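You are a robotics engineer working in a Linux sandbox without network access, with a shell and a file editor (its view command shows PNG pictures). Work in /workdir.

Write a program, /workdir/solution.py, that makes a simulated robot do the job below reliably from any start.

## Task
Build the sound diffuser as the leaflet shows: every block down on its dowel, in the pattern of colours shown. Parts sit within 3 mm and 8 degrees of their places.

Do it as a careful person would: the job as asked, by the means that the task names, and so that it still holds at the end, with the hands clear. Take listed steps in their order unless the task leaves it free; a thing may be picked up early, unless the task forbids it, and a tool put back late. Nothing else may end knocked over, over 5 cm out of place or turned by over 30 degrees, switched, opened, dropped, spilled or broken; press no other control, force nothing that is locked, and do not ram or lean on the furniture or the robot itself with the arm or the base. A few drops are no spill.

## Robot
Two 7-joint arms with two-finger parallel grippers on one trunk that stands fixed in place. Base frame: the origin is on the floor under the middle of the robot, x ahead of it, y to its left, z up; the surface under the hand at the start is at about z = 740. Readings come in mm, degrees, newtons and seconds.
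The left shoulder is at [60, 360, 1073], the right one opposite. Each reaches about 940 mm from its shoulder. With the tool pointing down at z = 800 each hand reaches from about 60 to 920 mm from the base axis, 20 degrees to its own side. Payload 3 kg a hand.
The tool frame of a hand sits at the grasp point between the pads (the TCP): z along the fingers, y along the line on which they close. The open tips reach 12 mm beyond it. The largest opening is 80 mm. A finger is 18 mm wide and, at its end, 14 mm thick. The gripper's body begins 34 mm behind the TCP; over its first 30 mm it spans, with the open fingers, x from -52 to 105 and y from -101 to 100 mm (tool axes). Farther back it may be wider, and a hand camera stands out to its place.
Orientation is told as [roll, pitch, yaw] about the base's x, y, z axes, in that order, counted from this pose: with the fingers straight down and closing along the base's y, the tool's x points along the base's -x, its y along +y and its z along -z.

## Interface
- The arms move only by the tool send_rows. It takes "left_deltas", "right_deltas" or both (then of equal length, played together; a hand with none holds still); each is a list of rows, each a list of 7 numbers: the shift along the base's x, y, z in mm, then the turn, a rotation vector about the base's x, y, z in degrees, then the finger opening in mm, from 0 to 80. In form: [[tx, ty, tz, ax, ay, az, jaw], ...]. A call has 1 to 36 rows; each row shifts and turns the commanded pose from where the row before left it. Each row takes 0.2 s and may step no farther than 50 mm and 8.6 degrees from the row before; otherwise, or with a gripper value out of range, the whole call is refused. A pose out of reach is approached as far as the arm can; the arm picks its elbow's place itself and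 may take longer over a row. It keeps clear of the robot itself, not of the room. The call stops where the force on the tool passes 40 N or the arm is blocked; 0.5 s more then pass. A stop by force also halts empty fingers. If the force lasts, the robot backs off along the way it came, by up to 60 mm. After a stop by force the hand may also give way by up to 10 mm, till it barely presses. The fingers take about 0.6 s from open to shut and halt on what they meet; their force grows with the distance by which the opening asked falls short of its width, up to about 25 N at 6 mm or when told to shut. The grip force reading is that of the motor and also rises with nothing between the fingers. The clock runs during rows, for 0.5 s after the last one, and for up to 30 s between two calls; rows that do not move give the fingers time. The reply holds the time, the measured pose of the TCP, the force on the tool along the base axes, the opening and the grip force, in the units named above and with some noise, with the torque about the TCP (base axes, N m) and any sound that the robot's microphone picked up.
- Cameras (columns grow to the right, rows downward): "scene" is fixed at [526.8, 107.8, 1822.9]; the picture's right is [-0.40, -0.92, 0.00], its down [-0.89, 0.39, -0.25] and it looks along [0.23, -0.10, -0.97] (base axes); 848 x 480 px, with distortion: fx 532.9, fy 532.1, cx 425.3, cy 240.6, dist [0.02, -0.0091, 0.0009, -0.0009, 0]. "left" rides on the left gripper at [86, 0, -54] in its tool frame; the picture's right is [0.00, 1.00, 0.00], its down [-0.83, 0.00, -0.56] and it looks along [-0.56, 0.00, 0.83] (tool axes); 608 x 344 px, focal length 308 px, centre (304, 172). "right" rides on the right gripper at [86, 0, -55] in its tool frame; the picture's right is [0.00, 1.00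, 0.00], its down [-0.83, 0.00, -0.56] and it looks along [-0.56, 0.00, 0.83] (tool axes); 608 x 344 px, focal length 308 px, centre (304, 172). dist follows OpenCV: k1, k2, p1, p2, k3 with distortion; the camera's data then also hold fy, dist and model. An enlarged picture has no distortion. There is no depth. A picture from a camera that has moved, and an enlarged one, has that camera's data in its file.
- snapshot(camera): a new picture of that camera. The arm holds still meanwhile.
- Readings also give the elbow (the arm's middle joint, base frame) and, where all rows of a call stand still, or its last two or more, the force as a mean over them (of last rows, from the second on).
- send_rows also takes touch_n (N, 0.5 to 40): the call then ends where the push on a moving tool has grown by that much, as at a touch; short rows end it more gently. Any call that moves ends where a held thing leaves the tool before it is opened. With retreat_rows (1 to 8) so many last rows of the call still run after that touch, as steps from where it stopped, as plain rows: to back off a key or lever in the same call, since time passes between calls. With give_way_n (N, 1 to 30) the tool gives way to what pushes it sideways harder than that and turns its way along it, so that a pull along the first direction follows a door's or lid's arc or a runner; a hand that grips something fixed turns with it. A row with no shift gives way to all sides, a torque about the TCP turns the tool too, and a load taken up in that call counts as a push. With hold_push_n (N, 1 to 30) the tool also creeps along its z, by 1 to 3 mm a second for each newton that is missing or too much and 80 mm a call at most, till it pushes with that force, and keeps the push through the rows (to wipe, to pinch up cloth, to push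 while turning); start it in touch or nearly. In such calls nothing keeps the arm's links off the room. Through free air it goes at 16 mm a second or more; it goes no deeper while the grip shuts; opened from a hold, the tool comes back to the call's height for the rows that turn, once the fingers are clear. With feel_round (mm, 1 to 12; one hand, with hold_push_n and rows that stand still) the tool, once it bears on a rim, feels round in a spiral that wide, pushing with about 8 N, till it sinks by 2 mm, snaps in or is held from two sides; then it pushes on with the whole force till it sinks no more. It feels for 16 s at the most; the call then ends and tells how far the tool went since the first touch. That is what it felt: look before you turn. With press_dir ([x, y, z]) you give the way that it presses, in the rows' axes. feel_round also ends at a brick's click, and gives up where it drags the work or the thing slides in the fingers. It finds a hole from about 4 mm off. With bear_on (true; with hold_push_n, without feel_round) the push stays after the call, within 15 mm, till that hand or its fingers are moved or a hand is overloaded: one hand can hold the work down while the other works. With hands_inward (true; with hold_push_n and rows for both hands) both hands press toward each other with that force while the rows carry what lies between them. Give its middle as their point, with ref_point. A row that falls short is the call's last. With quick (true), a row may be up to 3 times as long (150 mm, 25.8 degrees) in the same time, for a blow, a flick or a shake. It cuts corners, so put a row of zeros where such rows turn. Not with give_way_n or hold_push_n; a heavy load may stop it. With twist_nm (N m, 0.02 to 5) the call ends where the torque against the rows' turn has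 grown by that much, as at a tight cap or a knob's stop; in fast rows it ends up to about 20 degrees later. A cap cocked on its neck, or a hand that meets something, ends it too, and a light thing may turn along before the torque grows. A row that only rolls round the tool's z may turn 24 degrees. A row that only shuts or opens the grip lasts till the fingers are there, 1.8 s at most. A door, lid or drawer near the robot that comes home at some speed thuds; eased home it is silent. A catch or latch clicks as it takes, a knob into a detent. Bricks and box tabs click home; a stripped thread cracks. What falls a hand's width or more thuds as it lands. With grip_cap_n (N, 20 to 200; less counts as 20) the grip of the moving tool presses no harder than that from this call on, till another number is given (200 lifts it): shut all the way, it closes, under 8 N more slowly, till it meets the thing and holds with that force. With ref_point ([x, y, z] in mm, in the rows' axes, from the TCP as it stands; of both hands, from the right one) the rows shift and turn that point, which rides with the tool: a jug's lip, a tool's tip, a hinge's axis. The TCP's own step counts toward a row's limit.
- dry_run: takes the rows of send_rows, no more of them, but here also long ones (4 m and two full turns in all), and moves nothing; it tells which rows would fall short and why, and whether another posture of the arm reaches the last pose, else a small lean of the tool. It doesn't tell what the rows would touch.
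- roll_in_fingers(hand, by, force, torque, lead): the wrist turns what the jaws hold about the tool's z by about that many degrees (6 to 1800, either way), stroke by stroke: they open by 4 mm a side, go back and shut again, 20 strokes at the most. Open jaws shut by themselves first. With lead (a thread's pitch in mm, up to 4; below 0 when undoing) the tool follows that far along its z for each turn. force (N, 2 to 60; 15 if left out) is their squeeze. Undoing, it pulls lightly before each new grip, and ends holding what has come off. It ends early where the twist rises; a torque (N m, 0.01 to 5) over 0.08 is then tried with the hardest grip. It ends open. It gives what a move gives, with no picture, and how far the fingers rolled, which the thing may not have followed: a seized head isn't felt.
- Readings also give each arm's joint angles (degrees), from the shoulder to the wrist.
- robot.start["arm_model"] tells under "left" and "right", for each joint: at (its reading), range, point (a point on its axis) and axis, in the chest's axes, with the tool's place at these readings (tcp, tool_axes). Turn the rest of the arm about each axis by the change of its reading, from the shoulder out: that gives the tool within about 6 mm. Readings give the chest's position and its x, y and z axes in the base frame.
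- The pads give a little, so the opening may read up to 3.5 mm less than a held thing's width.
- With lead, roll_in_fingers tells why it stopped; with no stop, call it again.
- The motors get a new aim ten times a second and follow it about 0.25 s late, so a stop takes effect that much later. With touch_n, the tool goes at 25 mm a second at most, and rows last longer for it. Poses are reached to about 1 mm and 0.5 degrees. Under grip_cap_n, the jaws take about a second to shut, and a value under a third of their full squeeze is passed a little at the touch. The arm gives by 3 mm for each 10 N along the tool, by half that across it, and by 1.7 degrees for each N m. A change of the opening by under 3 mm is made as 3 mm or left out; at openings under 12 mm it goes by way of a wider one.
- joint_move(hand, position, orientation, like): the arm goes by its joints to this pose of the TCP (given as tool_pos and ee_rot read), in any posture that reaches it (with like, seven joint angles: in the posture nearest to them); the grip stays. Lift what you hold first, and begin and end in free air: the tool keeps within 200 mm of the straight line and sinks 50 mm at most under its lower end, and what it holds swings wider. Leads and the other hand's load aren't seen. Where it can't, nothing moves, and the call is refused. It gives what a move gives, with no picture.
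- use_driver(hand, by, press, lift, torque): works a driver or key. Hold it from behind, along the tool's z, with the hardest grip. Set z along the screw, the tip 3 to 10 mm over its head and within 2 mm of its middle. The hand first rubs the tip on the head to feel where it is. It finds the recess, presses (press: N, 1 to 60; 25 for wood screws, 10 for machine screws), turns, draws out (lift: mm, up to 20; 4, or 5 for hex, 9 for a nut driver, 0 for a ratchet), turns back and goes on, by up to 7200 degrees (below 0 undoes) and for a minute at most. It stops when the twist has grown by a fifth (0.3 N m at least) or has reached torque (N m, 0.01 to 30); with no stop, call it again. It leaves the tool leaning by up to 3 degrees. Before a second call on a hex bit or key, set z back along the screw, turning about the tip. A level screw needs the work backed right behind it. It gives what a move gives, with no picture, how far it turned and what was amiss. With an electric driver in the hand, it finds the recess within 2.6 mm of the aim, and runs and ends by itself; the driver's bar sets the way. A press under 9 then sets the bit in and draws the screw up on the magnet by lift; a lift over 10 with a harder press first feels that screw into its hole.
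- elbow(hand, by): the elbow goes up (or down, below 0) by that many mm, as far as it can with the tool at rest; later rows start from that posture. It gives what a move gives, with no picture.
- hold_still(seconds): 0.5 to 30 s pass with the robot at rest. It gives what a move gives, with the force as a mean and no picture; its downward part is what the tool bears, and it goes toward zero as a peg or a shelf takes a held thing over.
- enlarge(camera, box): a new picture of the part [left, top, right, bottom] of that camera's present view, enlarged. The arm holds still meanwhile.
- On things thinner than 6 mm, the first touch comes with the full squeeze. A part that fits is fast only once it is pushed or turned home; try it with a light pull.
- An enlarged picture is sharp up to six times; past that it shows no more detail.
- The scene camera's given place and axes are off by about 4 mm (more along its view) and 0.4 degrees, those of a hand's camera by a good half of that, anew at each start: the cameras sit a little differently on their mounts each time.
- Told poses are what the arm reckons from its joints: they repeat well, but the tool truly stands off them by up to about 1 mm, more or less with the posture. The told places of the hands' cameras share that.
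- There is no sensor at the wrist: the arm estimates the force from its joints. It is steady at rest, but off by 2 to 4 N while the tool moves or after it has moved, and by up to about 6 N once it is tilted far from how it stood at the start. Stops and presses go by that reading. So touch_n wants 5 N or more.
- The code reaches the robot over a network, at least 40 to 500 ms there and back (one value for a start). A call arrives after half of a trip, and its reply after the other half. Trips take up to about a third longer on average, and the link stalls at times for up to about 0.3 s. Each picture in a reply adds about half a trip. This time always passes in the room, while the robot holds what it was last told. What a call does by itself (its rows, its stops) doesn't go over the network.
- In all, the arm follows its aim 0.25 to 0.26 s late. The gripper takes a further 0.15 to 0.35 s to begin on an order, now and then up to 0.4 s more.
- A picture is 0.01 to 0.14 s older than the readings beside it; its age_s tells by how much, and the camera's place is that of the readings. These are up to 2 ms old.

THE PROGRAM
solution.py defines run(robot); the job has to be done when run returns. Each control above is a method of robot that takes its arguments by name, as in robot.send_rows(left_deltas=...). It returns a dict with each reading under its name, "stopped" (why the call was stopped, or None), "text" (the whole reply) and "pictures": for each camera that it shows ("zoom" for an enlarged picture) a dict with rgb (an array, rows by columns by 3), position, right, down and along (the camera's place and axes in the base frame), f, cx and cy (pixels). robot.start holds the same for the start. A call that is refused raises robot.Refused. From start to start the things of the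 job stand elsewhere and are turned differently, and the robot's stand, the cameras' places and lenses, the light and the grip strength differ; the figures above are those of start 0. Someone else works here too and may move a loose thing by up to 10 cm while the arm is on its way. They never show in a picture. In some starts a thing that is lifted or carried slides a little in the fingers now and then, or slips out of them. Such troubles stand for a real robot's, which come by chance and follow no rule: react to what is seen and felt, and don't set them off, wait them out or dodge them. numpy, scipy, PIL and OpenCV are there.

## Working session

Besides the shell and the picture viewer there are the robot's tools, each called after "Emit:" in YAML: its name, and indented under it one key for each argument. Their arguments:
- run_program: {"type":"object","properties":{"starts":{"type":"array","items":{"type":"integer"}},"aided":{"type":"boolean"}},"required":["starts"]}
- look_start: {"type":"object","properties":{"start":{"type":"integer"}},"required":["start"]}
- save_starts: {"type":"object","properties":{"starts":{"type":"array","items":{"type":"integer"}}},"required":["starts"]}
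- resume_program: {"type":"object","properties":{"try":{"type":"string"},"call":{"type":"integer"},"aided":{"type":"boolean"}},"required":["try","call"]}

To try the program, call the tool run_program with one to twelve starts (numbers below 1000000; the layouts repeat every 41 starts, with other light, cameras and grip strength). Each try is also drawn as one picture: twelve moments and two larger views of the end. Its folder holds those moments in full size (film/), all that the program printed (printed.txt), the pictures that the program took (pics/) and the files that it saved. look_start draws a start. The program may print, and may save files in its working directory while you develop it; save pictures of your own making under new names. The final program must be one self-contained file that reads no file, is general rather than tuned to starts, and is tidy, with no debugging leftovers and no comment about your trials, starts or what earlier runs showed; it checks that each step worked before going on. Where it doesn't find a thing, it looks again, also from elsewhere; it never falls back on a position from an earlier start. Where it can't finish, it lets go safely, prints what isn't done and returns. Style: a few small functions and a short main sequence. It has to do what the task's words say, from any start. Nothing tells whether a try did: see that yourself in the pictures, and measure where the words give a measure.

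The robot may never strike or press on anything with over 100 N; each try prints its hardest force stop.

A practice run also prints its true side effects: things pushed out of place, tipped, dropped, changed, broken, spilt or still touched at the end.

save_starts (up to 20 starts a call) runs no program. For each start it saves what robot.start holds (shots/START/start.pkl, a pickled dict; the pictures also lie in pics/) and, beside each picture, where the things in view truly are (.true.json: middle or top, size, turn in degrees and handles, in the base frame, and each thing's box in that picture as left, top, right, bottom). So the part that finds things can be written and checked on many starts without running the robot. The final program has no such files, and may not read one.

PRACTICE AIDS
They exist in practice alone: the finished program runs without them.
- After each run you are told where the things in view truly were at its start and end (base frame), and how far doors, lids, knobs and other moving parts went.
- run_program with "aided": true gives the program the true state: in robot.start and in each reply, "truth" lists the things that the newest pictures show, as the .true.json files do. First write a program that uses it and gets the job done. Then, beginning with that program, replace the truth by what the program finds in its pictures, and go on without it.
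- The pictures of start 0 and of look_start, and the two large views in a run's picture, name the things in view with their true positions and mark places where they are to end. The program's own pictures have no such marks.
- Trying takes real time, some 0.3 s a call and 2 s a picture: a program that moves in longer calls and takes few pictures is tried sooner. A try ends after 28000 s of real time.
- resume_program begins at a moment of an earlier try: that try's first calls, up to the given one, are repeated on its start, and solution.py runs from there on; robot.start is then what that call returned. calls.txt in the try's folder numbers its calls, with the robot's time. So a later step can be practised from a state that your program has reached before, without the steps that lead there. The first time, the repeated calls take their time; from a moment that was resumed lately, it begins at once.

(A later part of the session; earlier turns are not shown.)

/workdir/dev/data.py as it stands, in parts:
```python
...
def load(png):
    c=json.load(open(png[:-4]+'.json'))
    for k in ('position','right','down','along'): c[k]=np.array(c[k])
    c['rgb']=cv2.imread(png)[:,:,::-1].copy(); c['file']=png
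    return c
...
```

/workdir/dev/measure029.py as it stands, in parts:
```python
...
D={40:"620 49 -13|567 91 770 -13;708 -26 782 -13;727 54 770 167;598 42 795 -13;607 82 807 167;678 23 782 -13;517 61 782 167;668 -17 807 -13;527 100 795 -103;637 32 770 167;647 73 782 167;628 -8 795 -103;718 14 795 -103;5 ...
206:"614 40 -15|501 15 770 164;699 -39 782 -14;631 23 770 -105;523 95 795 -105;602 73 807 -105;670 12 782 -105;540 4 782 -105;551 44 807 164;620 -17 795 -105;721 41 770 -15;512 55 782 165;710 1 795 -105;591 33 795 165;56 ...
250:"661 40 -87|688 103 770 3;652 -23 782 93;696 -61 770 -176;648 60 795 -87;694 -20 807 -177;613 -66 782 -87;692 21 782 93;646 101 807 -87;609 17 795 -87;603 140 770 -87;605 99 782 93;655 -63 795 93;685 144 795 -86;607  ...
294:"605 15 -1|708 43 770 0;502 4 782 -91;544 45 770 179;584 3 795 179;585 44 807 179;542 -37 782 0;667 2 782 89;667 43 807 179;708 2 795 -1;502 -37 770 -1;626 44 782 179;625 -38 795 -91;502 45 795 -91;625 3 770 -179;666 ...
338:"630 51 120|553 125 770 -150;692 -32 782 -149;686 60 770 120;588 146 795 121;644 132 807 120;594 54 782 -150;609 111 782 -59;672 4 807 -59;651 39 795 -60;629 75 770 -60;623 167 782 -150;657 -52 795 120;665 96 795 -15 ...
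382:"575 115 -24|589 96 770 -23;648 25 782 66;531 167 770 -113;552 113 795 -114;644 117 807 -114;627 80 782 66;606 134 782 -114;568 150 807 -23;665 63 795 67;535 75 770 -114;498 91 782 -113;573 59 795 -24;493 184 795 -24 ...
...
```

View /workdir/view/final_0.png

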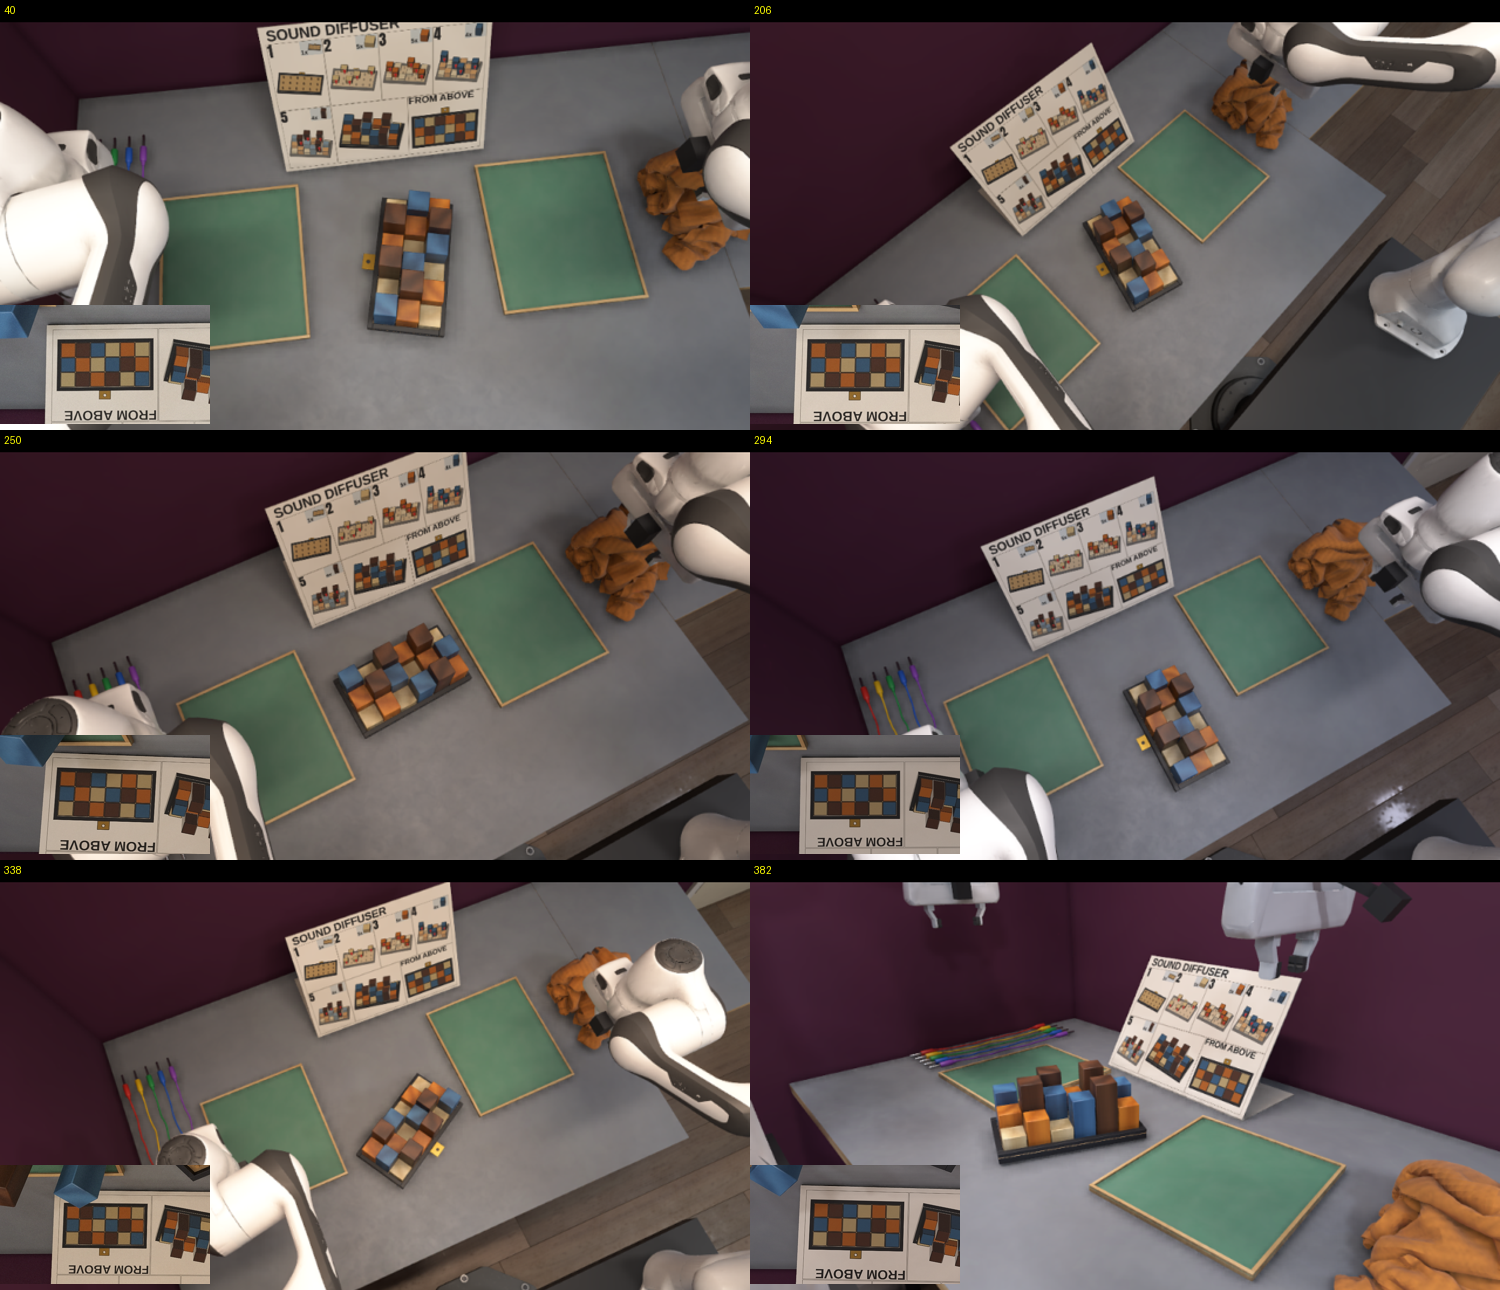

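View /workdir/view/final_1.png

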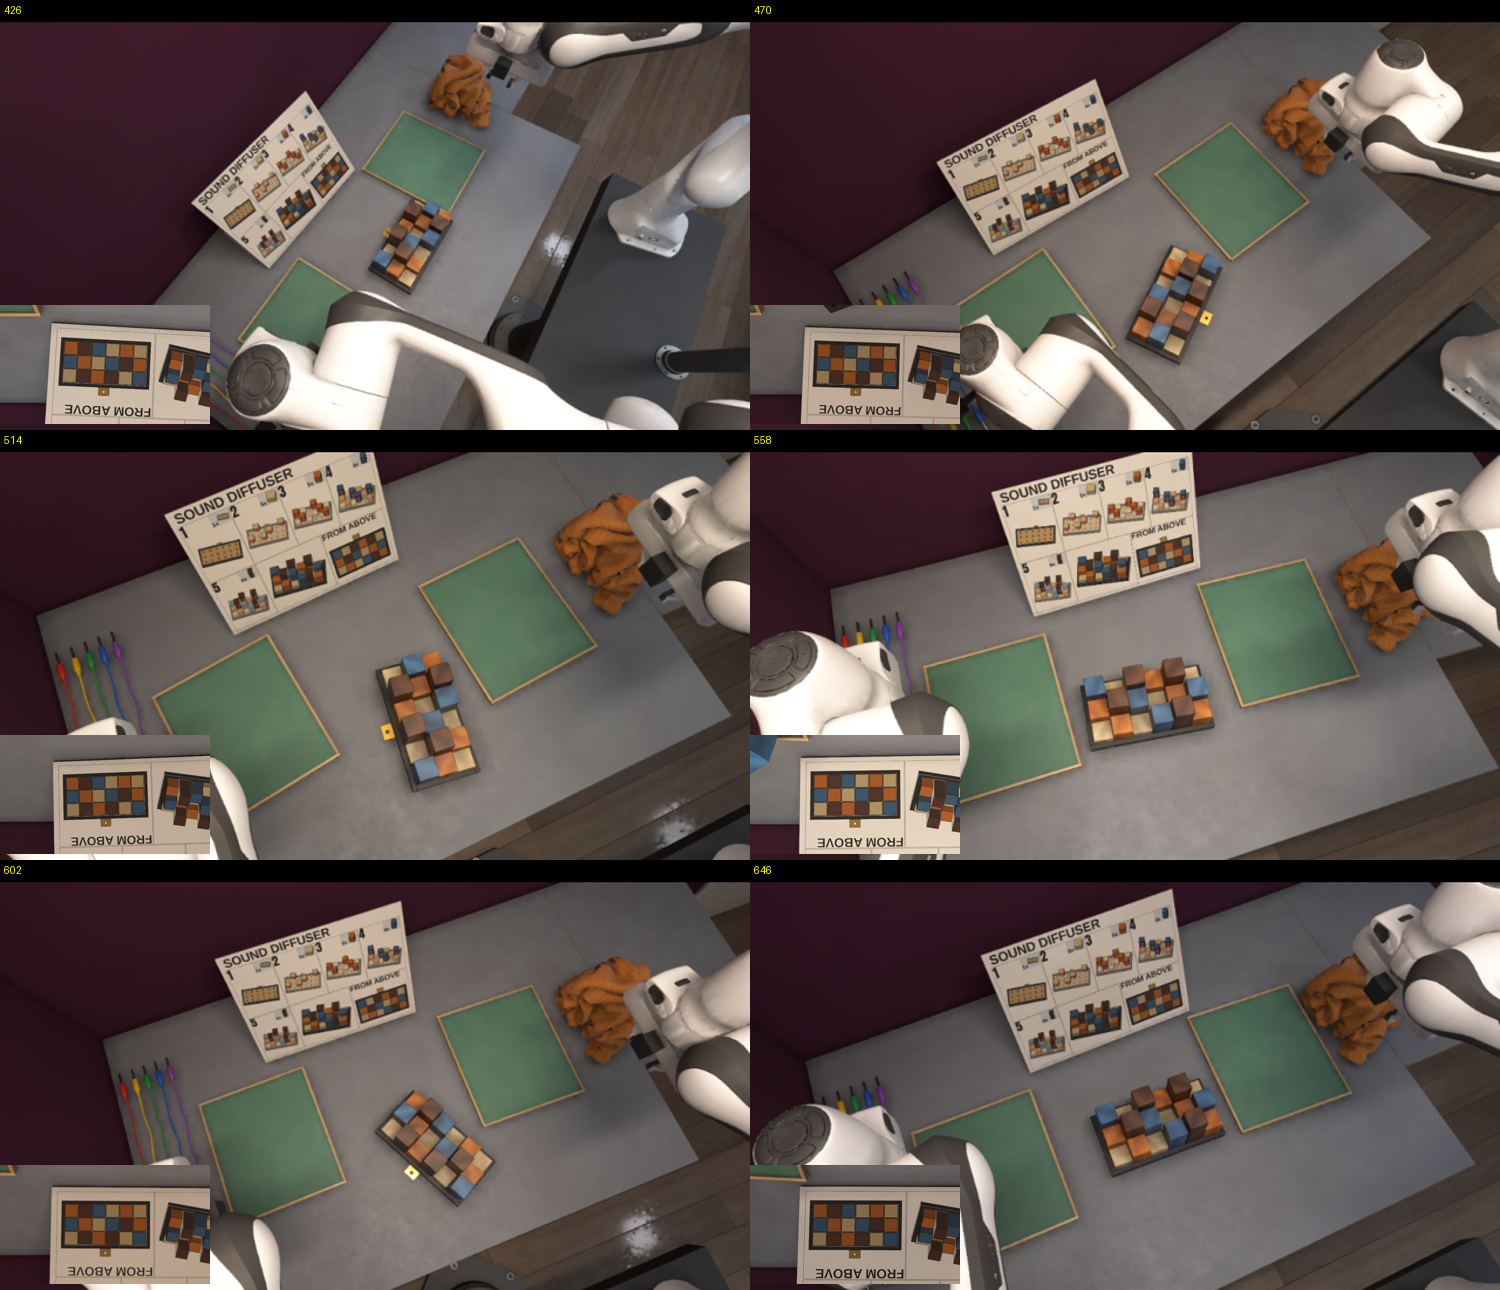

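```bash
cd /workdir && cat > dev/closeups.py <<'E'
import sys,glob,json,re,numpy as np
from PIL import Image, ImageDraw
src=open('/workdir/dev/measure029.py').read().split('for s,t in D')[0]; exec(src)
M=Image.new('RGB',(1520,1140))
for i,(s,t) in enumerate(D.items()):
    x,y,a=map(float,t.split('|')[0].split()); v=np.array([-np.sin(np.radians(a)),np.cos(np.radians(a))]); c=np.r_[np.array([x,y])-12*v,800]
    best=None
    for f in sorted(glob.glob(f'/workdir/runs/029_start{s}/pics/*_[lr]*.json'))[-6:]:
        j=json.load(open(f)); d=c-np.array(j['position']); z=d@j['along']
        p=np.array([d@j['right'],d@j['down']])/z*j['f']+(j['cx'],j['cy'])
        sc=-d[2]/np.linalg.norm(d)-abs(p[1]-140)/1500
        if best is None or sc>best[0]: best=(sc,f,p)
    im=Image.open(best[1][:-4]+'png').convert('RGB').crop((120,0,488,344)).resize((380,355))
    M.paste(im,((i%4)*380,(i//4)*380+20)); ImageDraw.Draw(M).text(((i%4)*380+4,(i//4)*380+6),f'{s} {best[1][-14:]}',fill='yellow')
M.save('/workdir/view/final_close.png')
E
python3 dev/closeups.py; cmp solution.py runs/029_start40/solution.py && echo same
```

```text
same
```

View /workdir/view/final_close.png

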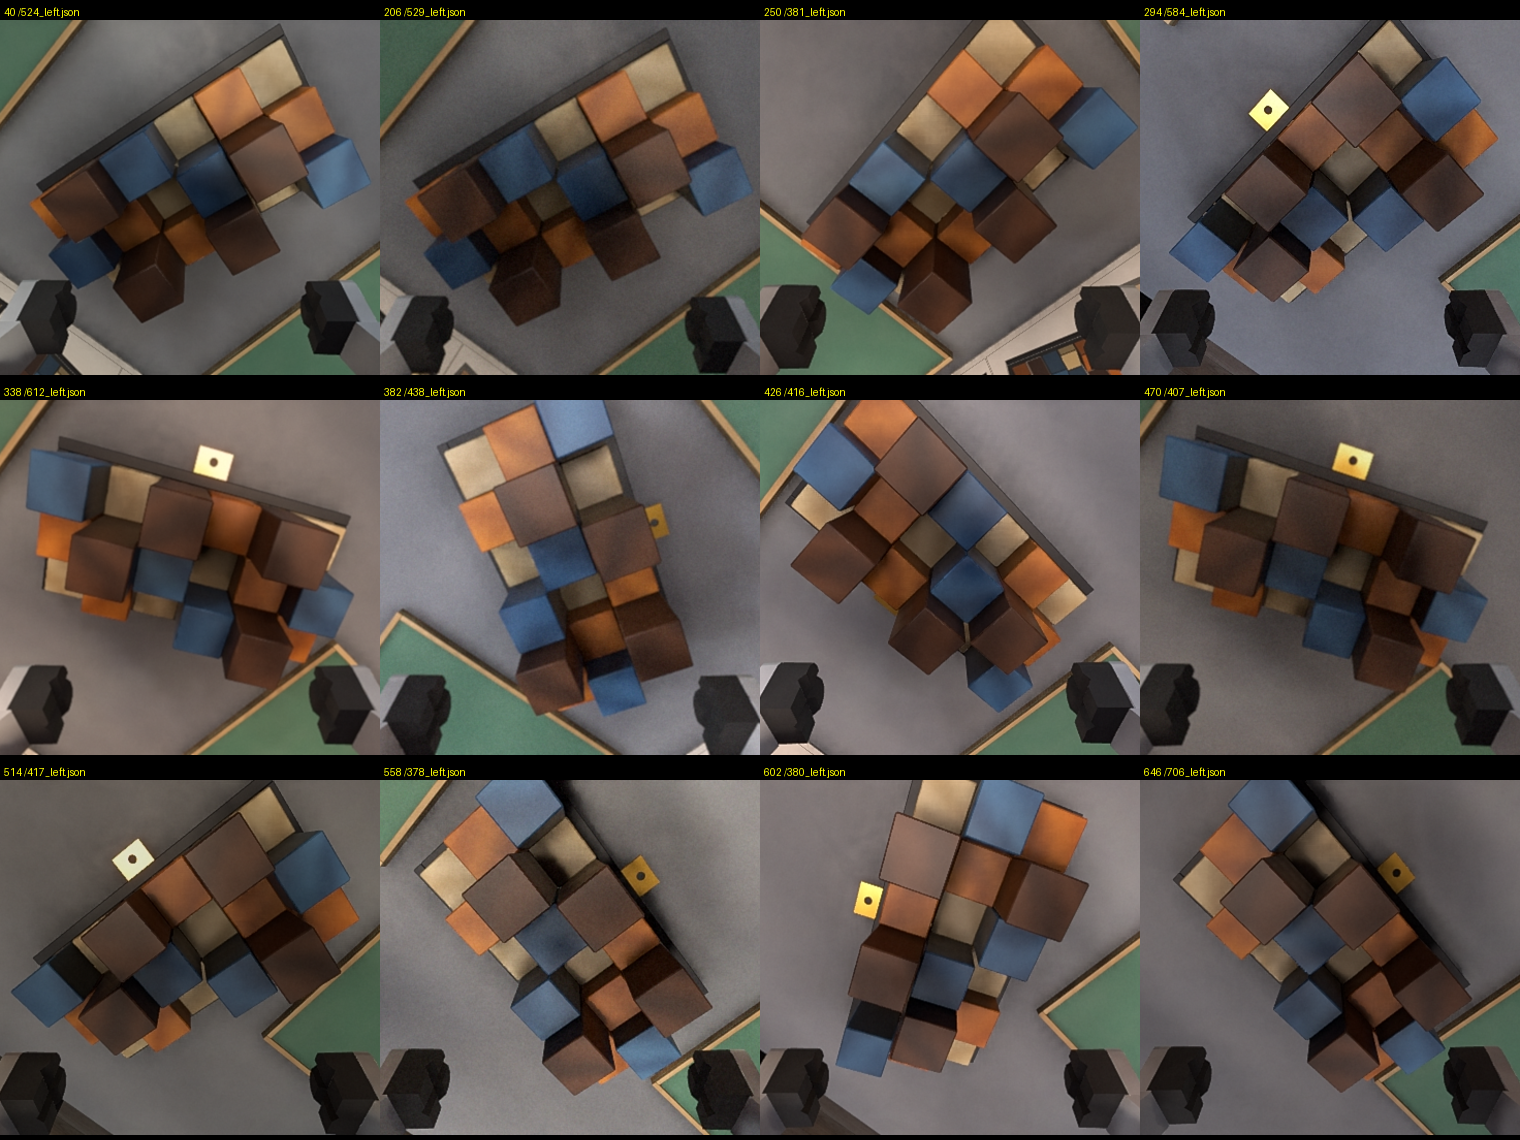

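Emit:
run_program:
  starts: [822,825,828,832,835,838,840,843,847,850,853,856]

```text
start 822: the program ran to its end; ended at 899 s after 340 calls; force stops 0; side effects: none; picture: runs/030_start822/film.png
truly, at the start (base frame, mm): diffuser frame middle [771.0, 24.0, 755.0], turned -78.0 degrees; cream block middle [506.0, 205.0, 755.0], turned 171.0 degrees; orange block middle [444.0, -310.0, 767.0], turned 123.0 degrees; cream block middle [612.0, 251.0, 763.0], turned -99.0 degrees; blue block middle [808.0, 419.0, 788.0], turned -81.0 degrees; brown block middle [838.0, 349.0, 800.0], turned -161.0 degrees; orange block middle [684.0, -225.0, 775.0], turned 51.0 degrees; orange block middle [710.0, 335.0, 775.0], turned -83.0 degrees; brown block middle [822.0, -337.0, 800.0], turned 84.0 degrees; blue block middle [827.0, -254.0, 788.0], turned 70.0 degrees; cream block middle [459.0, -120.0, 755.0], turned -163.0 degrees; orange block middle [737.0, 401.0, 775.0], turned 179.0 degrees; blue block middle [714.0, -409.0, 788.0], turned 131.0 degrees; blue block middle [726.0, 250.0, 788.0], turned 165.0 degrees; cream block middle [465.0, 335.0, 755.0], turned -27.0 degrees; brown block middle [839.0, -412.0, 800.0], turned -73.0 degrees
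truly, at the end (base frame, mm): diffuser frame middle [638.0, 24.0, 755.0], turned -78.0 degrees; cream block middle [687.0, -71.0, 770.0], turned 102.0 degrees; orange block middle [639.0, -39.0, 782.0], turned -168.0 degrees; cream block middle [654.0, 90.0, 770.0], turned -168.0 degrees; blue block middle [622.0, 41.0, 795.0], turned -79.0 degrees; brown block middle [663.0, 50.0, 807.0], turned -79.0 degrees; orange block middle [606.0, -88.0, 782.0], turned 12.0 degrees; orange block middle [671.0, 9.0, 782.0], turned -169.0 degrees; brown block middle [598.0, -48.0, 807.0], turned 102.0 degrees; blue block middle [647.0, -80.0, 795.0], turned 102.0 degrees; cream block middle [565.0, 114.0, 770.0], turned -168.0 degrees; orange block middle [606.0, 122.0, 782.0], turned 102.0 degrees; blue block middle [590.0, -7.0, 795.0], turned -168.0 degrees; blue block middle [646.0, 131.0, 795.0], turned -169.0 degrees; cream block middle [582.0, 33.0, 770.0], turned -79.0 degrees; brown block middle [679.0, -31.0, 807.0], turned 11.0 degrees

start 825: the program ran to its end; ended at 860 s after 351 calls; force stops 0; side effects: none; picture: runs/030_start825/film.png
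truly, at the start (base frame, mm): diffuser frame middle [673.0, -53.0, 755.0], turned -158.0 degrees; orange block middle [595.0, -427.0, 775.0], turned -169.0 degrees; cream block middle [482.0, 133.0, 755.0], turned -66.0 degrees; blue block middle [758.0, 389.0, 788.0], turned -81.0 degrees; brown block middle [772.0, 122.0, 792.0], turned -18.0 degrees; orange block middle [672.0, -284.0, 775.0], turned -94.0 degrees; orange block middle [632.0, 326.0, 775.0], turned -140.0 degrees; brown block middle [769.0, -370.0, 800.0], turned -89.0 degrees; blue block middle [770.0, -286.0, 788.0], turned -91.0 degrees; cream block middle [463.0, -233.0, 755.0], turned 162.0 degrees; orange block middle [660.0, 389.0, 775.0], turned -98.0 degrees; blue block middle [655.0, -454.0, 788.0], turned -96.0 degrees; blue block middle [658.0, 242.0, 788.0], turned 125.0 degrees; cream block middle [414.0, 299.0, 755.0], turned 171.0 degrees; brown block middle [748.0, -434.0, 800.0], turned -136.0 degrees; orange block middle [662.0, -384.0, 775.0], turned 97.0 degrees
truly, at the end (base frame, mm): diffuser frame middle [631.0, -27.0, 755.0], turned -158.0 degrees; cream block middle [699.0, -30.0, 770.0], turned -68.0 degrees; orange block middle [515.0, -16.0, 782.0], turned -67.0 degrees; cream block middle [546.0, -93.0, 770.0], turned 22.0 degrees; blue block middle [592.0, 15.0, 795.0], turned -68.0 degrees; brown block middle [683.0, 8.0, 807.0], turned -158.0 degrees; orange block middle [623.0, -61.0, 782.0], turned 22.0 degrees; orange block middle [668.0, 46.0, 782.0], turned -158.0 degrees; brown block middle [661.0, -45.0, 807.0], turned 22.0 degrees; blue block middle [737.0, -14.0, 795.0], turned -68.0 degrees; cream block middle [630.0, 31.0, 770.0], turned 112.0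 degrees; orange block middle [721.0, 24.0, 782.0], turned -158.0 degrees; blue block middle [645.0, -7.0, 795.0], turned 22.0 degrees; blue block middle [531.0, -55.0, 795.0], turned -158.0 degrees; cream block middle [607.0, -23.0, 770.0], turned 112.0 degrees; brown block middle [585.0, -77.0, 807.0], turned -68.0 degrees

start 828: the program ran to its end; ended at 912 s after 345 calls; force stops 0; side effects: none; picture: runs/030_start828/film.png
truly, at the start (base frame, mm): diffuser frame middle [705.0, 37.0, 755.0], turned -90.0 degrees; cream block middle [562.0, 419.0, 763.0], turned -86.0 degrees; orange block middle [422.0, -338.0, 767.0], turned -165.0 degrees; cream block middle [450.0, 259.0, 755.0], turned -142.0 degrees; blue block middle [758.0, 419.0, 788.0], turned -81.0 degrees; brown block middle [758.0, 335.0, 800.0], turned -94.0 degrees; orange block middle [687.0, -292.0, 775.0], turned -24.0 degrees; orange block middle [674.0, 352.0, 775.0], turned -29.0 degrees; brown block middle [680.0, -221.0, 800.0], turned 143.0 degrees; blue block middle [763.0, -284.0, 788.0], turned 161.0 degrees; cream block middle [548.0, -130.0, 755.0], turned 121.0 degrees; orange block middle [660.0, 419.0, 775.0], turned -98.0 degrees; blue block middle [663.0, -417.0, 788.0], turned 62.0 degrees; blue block middle [665.0, 279.0, 788.0], turned 64.0 degrees; cream block middle [543.0, 295.0, 763.0], turned 0.0 degrees; brown block middle [743.0, -400.0, 800.0], turned -106.0 degrees
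truly, at the end (base frame, mm): diffuser frame middle [659.0, 36.0, 755.0], turned -91.0 degrees; cream block middle [608.0, 140.0, 770.0], turned 179.0 degrees; orange block middle [645.0, -25.0, 782.0], turned -92.0 degrees; cream block middle [686.0, -67.0, 770.0], turned -91.0 degrees; blue block middle [647.0, 57.0, 795.0], turned -91.0 degrees; brown block middle [689.0, 56.0, 807.0], turned -91.0 degrees; orange block middle [687.0, 15.0, 782.0], turned 179.0 degrees; orange block middle [607.0, 99.0, 782.0], turned -1.0 degrees; brown block middle [604.0, -24.0, 807.0], turned 178.0 degrees; blue block middle [645.0, -66.0, 795.0], turned 179.0 degrees; cream block middle [606.0, 58.0, 770.0], turned 89.0 degrees; orange block middle [649.0, 140.0, 782.0], turned 179.0 degrees; blue block middle [605.0, 17.0, 795.0], turned 178.0 degrees; blue block middle [691.0, 139.0, 795.0], turned 88.0 degrees; cream block middle [690.0, 98.0, 770.0], turned -91.0 degrees; brown block middle [686.0, -26.0, 807.0], turned -91.0 degrees

start 832: the program ran to its end; ended at 1309 s after 541 calls; force stops 0; side effects: none; picture: runs/030_start832/film.png
truly, at the start (base frame, mm): diffuser frame middle [732.0, 83.0, 755.0], turned -90.0 degrees; cream block middle [667.0, 463.0, 763.0], turned -126.0 degrees; orange block middle [574.0, -323.0, 767.0], turned -48.0 degrees; cream block middle [643.0, 306.0, 763.0], turned 140.0 degrees; blue block middle [839.0, 457.0, 788.0], turned 152.0 degrees; brown block middle [862.0, 393.0, 800.0], turned -96.0 degrees; orange block middle [723.0, -125.0, 775.0], turned -119.0 degrees; orange block middle [768.0, 378.0, 775.0], turned 53.0 degrees; brown block middle [856.0, -219.0, 800.0], turned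 -85.0 degrees; blue block middle [871.0, -137.0, 788.0], turned 28.0 degrees; cream block middle [562.0, -16.0, 755.0], turned 109.0 degrees; orange block middle [762.0, 464.0, 775.0], turned -141.0 degrees; blue block middle [759.0, -329.0, 788.0], turned 150.0 degrees; blue block middle [741.0, 286.0, 788.0], turned -177.0 degrees; cream block middle [559.0, 288.0, 755.0], turned 99.0 degrees; brown block middle [842.0, -306.0, 800.0], turned -173.0 degrees
truly, at the end (base frame, mm): diffuser frame middle [703.0, 83.0, 755.0], turned -90.0 degrees; cream block middle [650.0, 186.0, 770.0], turned -180.0 degrees; orange block middle [691.0, 21.0, 782.0], turned 0.0 degrees; cream block middle [691.0, 62.0, 770.0], turned 90.0 degrees; blue block middle [691.0, 103.0, 795.0], turned 90.0 degrees; brown block middle [733.0, 103.0, 807.0], turned 0.0 degrees; orange block middle [649.0, -20.0, 782.0], turned -90.0 degrees; orange block middle [650.0, 145.0, 782.0], turned 0.0 degrees; brown block middle [650.0, 21.0, 807.0], turned 0.0 degrees; blue block middle [691.0, -20.0, 795.0], turned 90.0 degrees; cream block middle [733.0, 144.0, 770.0], turned 90.0 degrees; orange block middle [692.0, 186.0, 782.0], turned -90.0 degrees; blue block middle [650.0, 63.0, 795.0], turned 180.0 degrees; blue block middle [733.0, 185.0, 795.0], turned -178.0 degrees; cream block middle [650.0, 104.0, 770.0], turned 0.0 degrees; brown block middle [732.0, 21.0, 807.0], turned -90.0 degrees
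Setback: the right arm stopped in row 14 (right hand): the held thing left the tool; the commanded pose is now the measured one.
Setback: the left arm stopped in row 4 (left hand): the held thing left the tool; the commanded pose is now the measured one.
Setback: the left arm stopped in row 17 (left hand): the held thing left the tool; the commanded pose is now the measured one.

start 835: the program ran to its end; ended at 1013 s after 420 calls; force stops 0; side effects: none; picture: runs/030_start835/film.png
truly, at the start (base frame, mm): diffuser frame middle [677.0, -68.0, 755.0], turned -27.0 degrees; orange block middle [545.0, -446.0, 775.0], turned -91.0 degrees; cream block middle [455.0, 180.0, 755.0], turned 108.0 degrees; blue block middle [758.0, 369.0, 788.0], turned -81.0 degrees; brown block middle [787.0, 294.0, 800.0], turned -89.0 degrees; orange block middle [786.0, -306.0, 775.0], turned 76.0 degrees; orange block middle [671.0, 299.0, 775.0], turned 146.0 degrees; brown block middle [702.0, -352.0, 800.0], turned -172.0 degrees; blue block middle [690.0, -482.0, 788.0], turned 93.0 degrees; cream block middle [427.0, -155.0, 755.0], turned 52.0 degrees; orange block middle [660.0, 369.0, 775.0], turned -98.0 degrees; blue block middle [622.0, -462.0, 788.0], turned -27.0 degrees; blue block middle [637.0, 179.0, 788.0], turned -30.0 degrees; cream block middle [533.0, 319.0, 763.0], turned -27.0 degrees; brown block middle [756.0, -497.0, 800.0], turned 21.0 degrees; orange block middle [687.0, -408.0, 775.0], turned -94.0 degrees
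truly, at the end (base frame, mm): diffuser frame middle [599.0, -20.0, 755.0], turned -28.0 degrees; cream block middle [704.0, -43.0, 770.0], turned -28.0 degrees; orange block middle [648.0, -60.0, 782.0], turned 62.0 degrees; cream block middle [555.0, -57.0, 770.0], turned 152.0 degrees; blue block middle [684.0, -79.0, 795.0], turned -118.0 degrees; brown block middle [539.0, -2.0, 807.0], turned -28.0 degrees; orange block middle [665.0, -116.0, 782.0], turned 63.0 degrees; orange block middle [503.0, 18.0, 782.0], turned 152.0 degrees; brown block middle [628.0, -96.0, 807.0], turned 152.0 degrees; blue block middle [592.0, -77.0, 795.0], turned 152.0 degrees; cream block middle [559.0, 35.0, 770.0], turned 62.0 degrees; orange block middle [631.0, -4.0, 782.0], turned 152.0 degrees; blue block middle [575.0, -21.0, 795.0], turned -28.0 degrees; blue block middle [522.0, 55.0, 795.0], turned -118.0 degrees; cream block middle [483.0, -18.0, 770.0], turned -118.0 degrees; brown block middle [667.0, -24.0, 807.0], turned 62.0 degrees
Setback: the right arm stopped in row 12 (right hand): the held thing left the tool; the commanded pose is now the measured one.

start 838: the program ran to its end; ended at 1370 s after 519 calls; force stops 0; side effects: none; picture: runs/030_start838/film.png
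truly, at the start (base frame, mm): diffuser frame middle [700.0, 56.0, 755.0], turned -82.0 degrees; cream block middle [527.0, 341.0, 763.0], turned -87.0 degrees; orange block middle [549.0, -326.0, 775.0], turned 31.0 degrees; cream block middle [556.0, 275.0, 763.0], turned -174.0 degrees; blue block middle [738.0, 478.0, 788.0], turned 160.0 degrees; brown block middle [787.0, 408.0, 800.0], turned -86.0 degrees; orange block middle [652.0, -358.0, 775.0], turned -168.0 degrees; orange block middle [693.0, 366.0, 775.0], turned -125.0 degrees; brown block middle [662.0, -170.0, 800.0], turned -101.0 degrees; blue block middle [785.0, -294.0, 788.0], turned -51.0 degrees; cream block middle [460.0, -71.0, 755.0], turned 168.0 degrees; orange block middle [660.0, 469.0, 775.0], turned -98.0 degrees; blue block middle [628.0, -285.0, 788.0], turned 116.0 degrees; blue block middle [676.0, 291.0, 788.0], turned 39.0 degrees; cream block middle [439.0, 234.0, 755.0], turned -11.0 degrees; brown block middle [746.0, -380.0, 800.0], turned -90.0 degrees
truly, at the end (base frame, mm): diffuser frame middle [626.0, 44.0, 755.0], turned -82.0 degrees; cream block middle [645.0, 109.0, 770.0], turned -82.0 degrees; orange block middle [588.0, -66.0, 782.0], turned 99.0 degrees; cream block middle [570.0, 56.0, 770.0], turned 98.0 degrees; blue block middle [639.0, 150.0, 795.0], turned -171.0 degrees; brown block middle [651.0, 68.0, 807.0], turned 9.0 degrees; orange block middle [658.0, 27.0, 782.0], turned 99.0 degrees; orange block middle [599.0, 144.0, 782.0], turned -171.0 degrees; brown block middle [664.0, -14.0, 807.0], turned -172.0 degrees; blue block middle [629.0, -60.0, 795.0], turned 8.0 degrees; cream block middle [558.0, 138.0, 770.0], turned -171.0 degrees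; orange block middle [564.0, 97.0, 782.0], turned -171.0 degrees; blue block middle [576.0, 15.0, 795.0], turned -171.0 degrees; blue block middle [610.0, 62.0, 795.0], turned -81.0 degrees; cream block middle [617.0, 21.0, 770.0], turned 8.0 degrees; brown block middle [582.0, -25.0, 807.0], turned 9.0 degrees
Setback: the right arm stopped in row 4 (right hand): the held thing left the tool; the commanded pose is now the measured one.
Setback: the right arm stopped in row 6 (right hand): the held thing left the tool; the commanded pose is now the measured one.
Setback: the left arm stopped in row 11 (left hand): the held thing left the tool; the commanded pose is now the measured one.

start 840: the program ran to its end; ended at 1134 s after 423 calls; force stops 0; side effects: none; picture: runs/030_start840/film.png
truly, at the start (base frame, mm): diffuser frame middle [679.0, 83.0, 755.0], turned 22.0 degrees; cream block middle [501.0, 313.0, 755.0], turned -91.0 degrees; orange block middle [463.0, -245.0, 767.0], turned 140.0 degrees; blue block middle [801.0, 445.0, 788.0], turned -85.0 degrees; brown block middle [808.0, 385.0, 800.0], turned -94.0 degrees; orange block middle [722.0, -170.0, 775.0], turned -93.0 degrees; orange block middle [694.0, 365.0, 775.0], turned -180.0 degrees; brown block middle [821.0, -253.0, 800.0], turned -88.0 degrees; blue block middle [820.0, -169.0, 788.0], turned -90.0 degrees; cream block middle [641.0, -192.0, 763.0], turned 34.0 degrees; orange block middle [719.0, 428.0, 775.0], turned -38.0 degrees; blue block middle [707.0, -315.0, 788.0], turned 93.0 degrees; blue block middle [718.0, 289.0, 788.0], turned 174.0 degrees; cream block middle [612.0, 385.0, 763.0], turned -97.0 degrees; brown block middle [850.0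, -331.0, 800.0], turned -126.0 degrees; orange block middle [745.0, -244.0, 775.0], turned 54.0 degrees
truly, at the end (base frame, mm): diffuser frame middle [601.0, 23.0, 755.0], turned 22.0 degrees; cream block middle [533.0, 27.0, 770.0], turned -158.0 degrees; orange block middle [565.0, -49.0, 782.0], turned 113.0 degrees; cream block middle [625.0, 20.0, 770.0], turned -158.0 degrees; blue block middle [587.0, 5.0, 795.0], turned -67.0 degrees; brown block middle [647.0, 74.0, 807.0], turned -158.0 degrees; orange block middle [510.0, -27.0, 782.0], turned -68.0 degrees; orange block middle [717.0, 13.0, 782.0], turned 22.0 degrees; brown block middle [549.0, -12.0, 807.0], turned -157.0 degrees; blue block middle [701.0, 51.0, 795.0], turned -68.0 degrees; cream block middle [526.0, -65.0, 770.0], turned 112.0 degrees; orange block middle [609.0, 58.0, 782.0], turned -68.0 degrees; blue block middle [640.0, -18.0, 795.0], turned 112.0 degrees; blue block middle [495.0, 11.0, 795.0], turned 113.0 degrees; cream block middle [685.0, 89.0, 770.0], turned -158.0 degrees; brown block middle [678.0, -2.0, 807.0], turned -158.0 degrees
Setback: the right arm stopped in row 9 (right hand): the held thing left the tool; the commanded pose is now the measured one.
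Setback: the right arm stopped in row 9 (right hand): the held thing left the tool; the commanded pose is now the measured one.

start 843: the program ran to its end; ended at 898 s after 372 calls; force stops 0; side effects: none; picture: runs/030_start843/film.png
truly, at the start (base frame, mm): diffuser frame middle [708.0, 52.0, 755.0], turned 102.0 degrees; cream block middle [508.0, 358.0, 755.0], turned -112.0 degrees; orange block middle [589.0, -370.0, 775.0], turned 174.0 degrees; cream block middle [590.0, 279.0, 763.0], turned 36.0 degrees; blue block middle [793.0, 469.0, 788.0], turned -80.0 degrees; brown block middle [823.0, 384.0, 800.0], turned -111.0 degrees; orange block middle [730.0, -197.0, 775.0], turned -45.0 degrees; orange block middle [716.0, 405.0, 775.0], turned -168.0 degrees; brown block middle [774.0, -266.0, 800.0], turned 149.0 degrees; blue block middle [827.0, -180.0, 788.0], turned -37.0 degrees; cream block middle [655.0, -196.0, 763.0], turned -24.0 degrees; orange block middle [727.0, 475.0, 775.0], turned 116.0 degrees; blue block middle [712.0, -364.0, 788.0], turned 129.0 degrees; blue block middle [700.0, 299.0, 788.0], turned -91.0 degrees; cream block middle [582.0, 461.0, 763.0], turned -99.0 degrees; brown block middle [808.0, -349.0, 800.0], turned -87.0 degrees
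truly, at the end (base frame, mm): diffuser frame middle [606.0, 40.0, 755.0], turned 102.0 degrees; cream block middle [663.0, 31.0, 770.0], turned 103.0 degrees; orange block middle [640.0, -58.0, 782.0], turned -167.0 degrees; cream block middle [614.0, 63.0, 770.0], turned -77.0 degrees; blue block middle [596.0, 143.0, 795.0], turned -78.0 degrees; brown block middle [565.0, 94.0, 807.0], turned -167.0 degrees; orange block middle [672.0, -9.0, 782.0], turned 102.0 degrees; orange block middle [573.0, 54.0, 782.0], turned -167.0 degrees; brown block middle [631.0, -18.0, 807.0], turned -168.0 degrees; blue block middle [600.0, -67.0, 795.0], turned -77.0 degrees; cream block middle [680.0, -49.0, 770.0], turned 102.0 degrees; orange block middle [636.0, 152.0, 782.0], turned 13.0 degrees; blue block middle [654.0, 72.0, 795.0], turned -168.0 degrees; blue block middle [622.0, 23.0, 795.0], turned -168.0 degrees; cream block middle [555.0, 134.0, 770.0], turned -167.0 degrees; brown block middle [582.0, 13.0, 807.0], turned -78.0 degrees

start 847: the program ran to its end; ended at 804 s after 329 calls; force stops 0; side effects: none; picture: runs/030_start847/film.png
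truly, at the start (base frame, mm): diffuser frame middle [668.0, 54.0, 755.0], turned -80.0 degrees; cream block middle [540.0, 445.0, 763.0], turned -7.0 degrees; orange block middle [388.0, -265.0, 767.0], turned -49.0 degrees; cream block middle [555.0, 349.0, 763.0], turned 50.0 degrees; blue block middle [758.0, 469.0, 788.0], turned -81.0 degrees; brown block middle [769.0, 393.0, 800.0], turned 46.0 degrees; orange block middle [641.0, -162.0, 775.0], turned 109.0 degrees; orange block middle [660.0, 385.0, 775.0], turned -83.0 degrees; brown block middle [763.0, -258.0, 800.0], turned -87.0 degrees; blue block middle [735.0, -189.0, 788.0], turned 64.0 degrees; cream block middle [459.0, -110.0, 755.0], turned -4.0 degrees; orange block middle [660.0, 469.0, 775.0], turned -98.0 degrees; blue block middle [636.0, -323.0, 788.0], turned -100.0 degrees; blue block middle [660.0, 301.0, 788.0], turned -92.0 degrees; cream block middle [417.0, 249.0, 755.0], turned -36.0 degrees; brown block middle [757.0, -323.0, 800.0], turned 152.0 degrees
truly, at the end (base frame, mm): diffuser frame middle [668.0, 55.0, 755.0], turned -81.0 degrees; cream block middle [687.0, 121.0, 770.0], turned -81.0 degrees; orange block middle [700.0, 39.0, 782.0], turned -80.0 degrees; cream block middle [613.0, 67.0, 770.0], turned 10.0 degrees; blue block middle [653.0, 73.0, 795.0], turned -81.0 degrees; brown block middle [646.0, 114.0, 807.0], turned 9.0 degrees; orange block middle [667.0, -8.0, 782.0], turned -171.0 degrees; orange block middle [640.0, 155.0, 782.0], turned -170.0 degrees; brown block middle [707.0, -2.0, 807.0], turned -80.0 degrees; blue block middle [673.0, -49.0, 795.0], turned -171.0 degrees; cream block middle [599.0, 148.0, 770.0], turned -81.0 degrees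; orange block middle [606.0, 107.0, 782.0], turned -170.0 degrees; blue block middle [619.0, 26.0, 795.0], turned 10.0 degrees; blue block middle [680.0, 161.0, 795.0], turned -78.0 degrees; cream block middle [714.0, -42.0, 770.0], turned -170.0 degrees; brown block middle [626.0, -15.0, 807.0], turned -171.0 degrees

start 850: the program ran to its end; ended at 960 s after 350 calls; force stops 0; side effects: none; picture: runs/030_start850/film.png
truly, at the start (base frame, mm): diffuser frame middle [800.0, 77.0, 755.0], turned 93.0 degrees; cream block middle [589.0, 516.0, 763.0], turned -176.0 degrees; orange block middle [503.0, -302.0, 767.0], turned 91.0 degrees; cream block middle [600.0, 345.0, 763.0], turned 126.0 degrees; blue block middle [776.0, 484.0, 788.0], turned -65.0 degrees; brown block middle [806.0, 412.0, 800.0], turned -93.0 degrees; orange block middle [718.0, -135.0, 775.0], turned -93.0 degrees; orange block middle [676.0, 409.0, 775.0], turned 55.0 degrees; brown block middle [844.0, -238.0, 800.0], turned -115.0 degrees; blue block middle [753.0, -251.0, 788.0], turned -39.0 degrees; cream block middle [661.0, -22.0, 755.0], turned 14.0 degrees; orange block middle [674.0, 502.0, 775.0], turned -45.0 degrees; blue block middle [682.0, -284.0, 788.0], turned -75.0 degrees; blue block middle [709.0, 327.0, 788.0], turned -92.0 degrees; cream block middle [610.0, 410.0, 763.0], turned -97.0 degrees; brown block middle [853.0, -328.0, 800.0], turned -180.0 degrees
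truly, at the end (base frame, mm): diffuser frame middle [591.0, 77.0, 755.0], turned 93.0 degrees; cream block middle [556.0, 178.0, 770.0], turned 93.0 degrees; orange block middle [608.0, -25.0, 782.0], turned 3.0 degrees; cream block middle [602.0, 98.0, 770.0], turned 4.0 degrees; blue block middle [604.0, 57.0, 795.0], turned -87.0 degrees; brown block middle [558.0, 137.0, 807.0], turned -177.0 degrees; orange block middle [647.0, 18.0, 782.0], turned -87.0 degrees; orange block middle [561.0, 96.0, 782.0], turned -177.0 degrees; brown block middle [563.0, 55.0, 807.0], turned -87.0 degrees; blue block middle [597.0, 180.0, 795.0], turned -87.0 degrees; cream block middle [645.0, 59.0, 770.0], turned 3.0 degrees; orange block middle [639.0, 182.0, 782.0], turned -87.0 degrees; blue block middle [567.0, -28.0, 795.0], turned -87.0 degrees; blue block middle [643.0, 100.0, 795.0], turned -177.0 degrees; cream block middle [565.0, 14.0, 770.0], turned -177.0 degrees; brown block middle [606.0, 16.0, 807.0], turned -88.0 degrees

start 853: the program ran to its end; ended at 858 s after 356 calls; force stops 0; side effects: none; picture: runs/030_start853/film.png
truly, at the start (base frame, mm): diffuser frame middle [663.0, -96.0, 755.0], turned 164.0 degrees; cream block middle [428.0, 301.0, 755.0], turned 85.0 degrees; orange block middle [359.0, -461.0, 767.0], turned 23.0 degrees; cream block middle [528.0, 65.0, 755.0], turned 5.0 degrees; blue block middle [755.0, 241.0, 788.0], turned 29.0 degrees; brown block middle [843.0, 255.0, 792.0], turned -2.0 degrees; orange block middle [670.0, -351.0, 775.0], turned -93.0 degrees; orange block middle [630.0, 212.0, 775.0], turned -166.0 degrees; brown block middle [767.0, -418.0, 800.0], turned 27.0 degrees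; blue block middle [734.0, -352.0, 788.0], turned 92.0 degrees; cream block middle [470.0, -304.0, 755.0], turned 9.0 degrees; orange block middle [635.0, 317.0, 775.0], turned 105.0 degrees; blue block middle [643.0, -502.0, 788.0], turned -98.0 degrees; blue block middle [694.0, 295.0, 788.0], turned -175.0 degrees; cream block middle [554.0, 285.0, 763.0], turned -97.0 degrees; brown block middle [753.0, -490.0, 800.0], turned -101.0 degrees
truly, at the end (base frame, mm): diffuser frame middle [559.0, -84.0, 755.0], turned 164.0 degrees; cream block middle [542.0, -67.0, 770.0], turned -16.0 degrees; orange block middle [661.0, -101.0, 782.0], turned 74.0 degrees; cream block middle [610.0, -130.0, 770.0], turned -16.0 degrees; blue block middle [463.0, -45.0, 795.0], turned -16.0 degrees; brown block middle [621.0, -90.0, 807.0], turned -17.0 degrees; orange block middle [531.0, -107.0, 782.0], turned -16.0 degrees; orange block middle [474.0, -4.0, 782.0], turned 75.0 degrees; brown block middle [491.0, -95.0, 807.0], turned 74.0 degrees; blue block middle [581.0, -78.0, 795.0], turned 73.0 degrees; cream block middle [452.0, -84.0, 770.0], turned 74.0 degrees; orange block middle [633.0, -50.0, 782.0], turned 74.0 degrees; blue block middle [649.0, -141.0, 795.0], turned -16.0 degrees; blue block middle [554.0, -28.0, 795.0], turned 164.0 degrees; cream block middle [593.0, -39.0, 770.0], turned 164.0 degrees; brown block middle [570.0, -118.0, 807.0], turned -108.0 degrees

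start 856: the program ran to its end; ended at 1323 s after 498 calls; force stops 0; side effects: none; picture: runs/030_start856/film.png
truly, at the start (base frame, mm): diffuser frame middle [764.0, 156.0, 755.0], turned -6.0 degrees; cream block middle [540.0, 451.0, 755.0], turned 49.0 degrees; orange block middle [678.0, -326.0, 775.0], turned -121.0 degrees; cream block middle [513.0, 366.0, 755.0], turned 173.0 degrees; blue block middle [858.0, 519.0, 788.0], turned -81.0 degrees; brown block middle [726.0, 362.0, 800.0], turned 1.0 degrees; orange block middle [737.0, -155.0, 775.0], turned -167.0 degrees; orange block middle [776.0, 442.0, 775.0], turned -3.0 degrees; brown block middle [852.0, -238.0, 800.0], turned -130.0 degrees; blue block middle [821.0, -132.0, 788.0], turned -132.0 degrees; cream block middle [630.0, 1.0, 755.0], turned -19.0 degrees; orange block middle [740.0, 505.0, 775.0], turned 167.0 degrees; blue block middle [749.0, -296.0, 788.0], turned -79.0 degrees; blue block middle [796.0, 386.0, 788.0], turned -97.0 degrees; cream block middle [521.0, 286.0, 755.0], turned 168.0 degrees; brown block middle [821.0, -305.0, 800.0], turned 102.0 degrees
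truly, at the end (base frame, mm): diffuser frame middle [599.0, 144.0, 755.0], turned -6.0 degrees; cream block middle [618.0, 130.0, 770.0], turned -6.0 degrees; orange block middle [495.0, 142.0, 782.0], turned -96.0 degrees; cream block middle [540.0, 179.0, 770.0], turned 85.0 degrees; blue block middle [577.0, 134.0, 795.0], turned 84.0 degrees; brown block middle [581.0, 175.0, 807.0], turned -8.0 degrees; orange block middle [532.0, 97.0, 782.0], turned -96.0 degrees; orange block middle [659.0, 125.0, 782.0], turned 84.0 degrees; brown block middle [536.0, 138.0, 807.0], turned -6.0 degrees; blue block middle [700.0, 121.0, 795.0], turned -6.0 degrees; cream block middle [704.0, 162.0, 770.0], turned -6.0 degrees; orange block middle [622.0, 171.0, 782.0], turned 84.0 degrees; blue block middle [613.0, 89.0, 795.0], turned -6.0 degrees; blue block middle [499.0, 183.0, 795.0], turned 174.0 degrees; cream block middle [573.0, 92.0, 770.0], turned 84.0 degrees; brown block middle [663.0, 166.0, 807.0], turned 174.0 degrees
Setback: a cream block has moved.
Setback: the right arm stopped in row 4 (right hand): the held thing left the tool; the commanded pose is now the measured one.
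Setback: the right arm stopped in row 10 (right hand): the held thing left the tool; the commanded pose is now the measured one.
Setback: the right arm stopped in row 27 (right hand): the held thing left the tool; the commanded pose is now the measured one.
```

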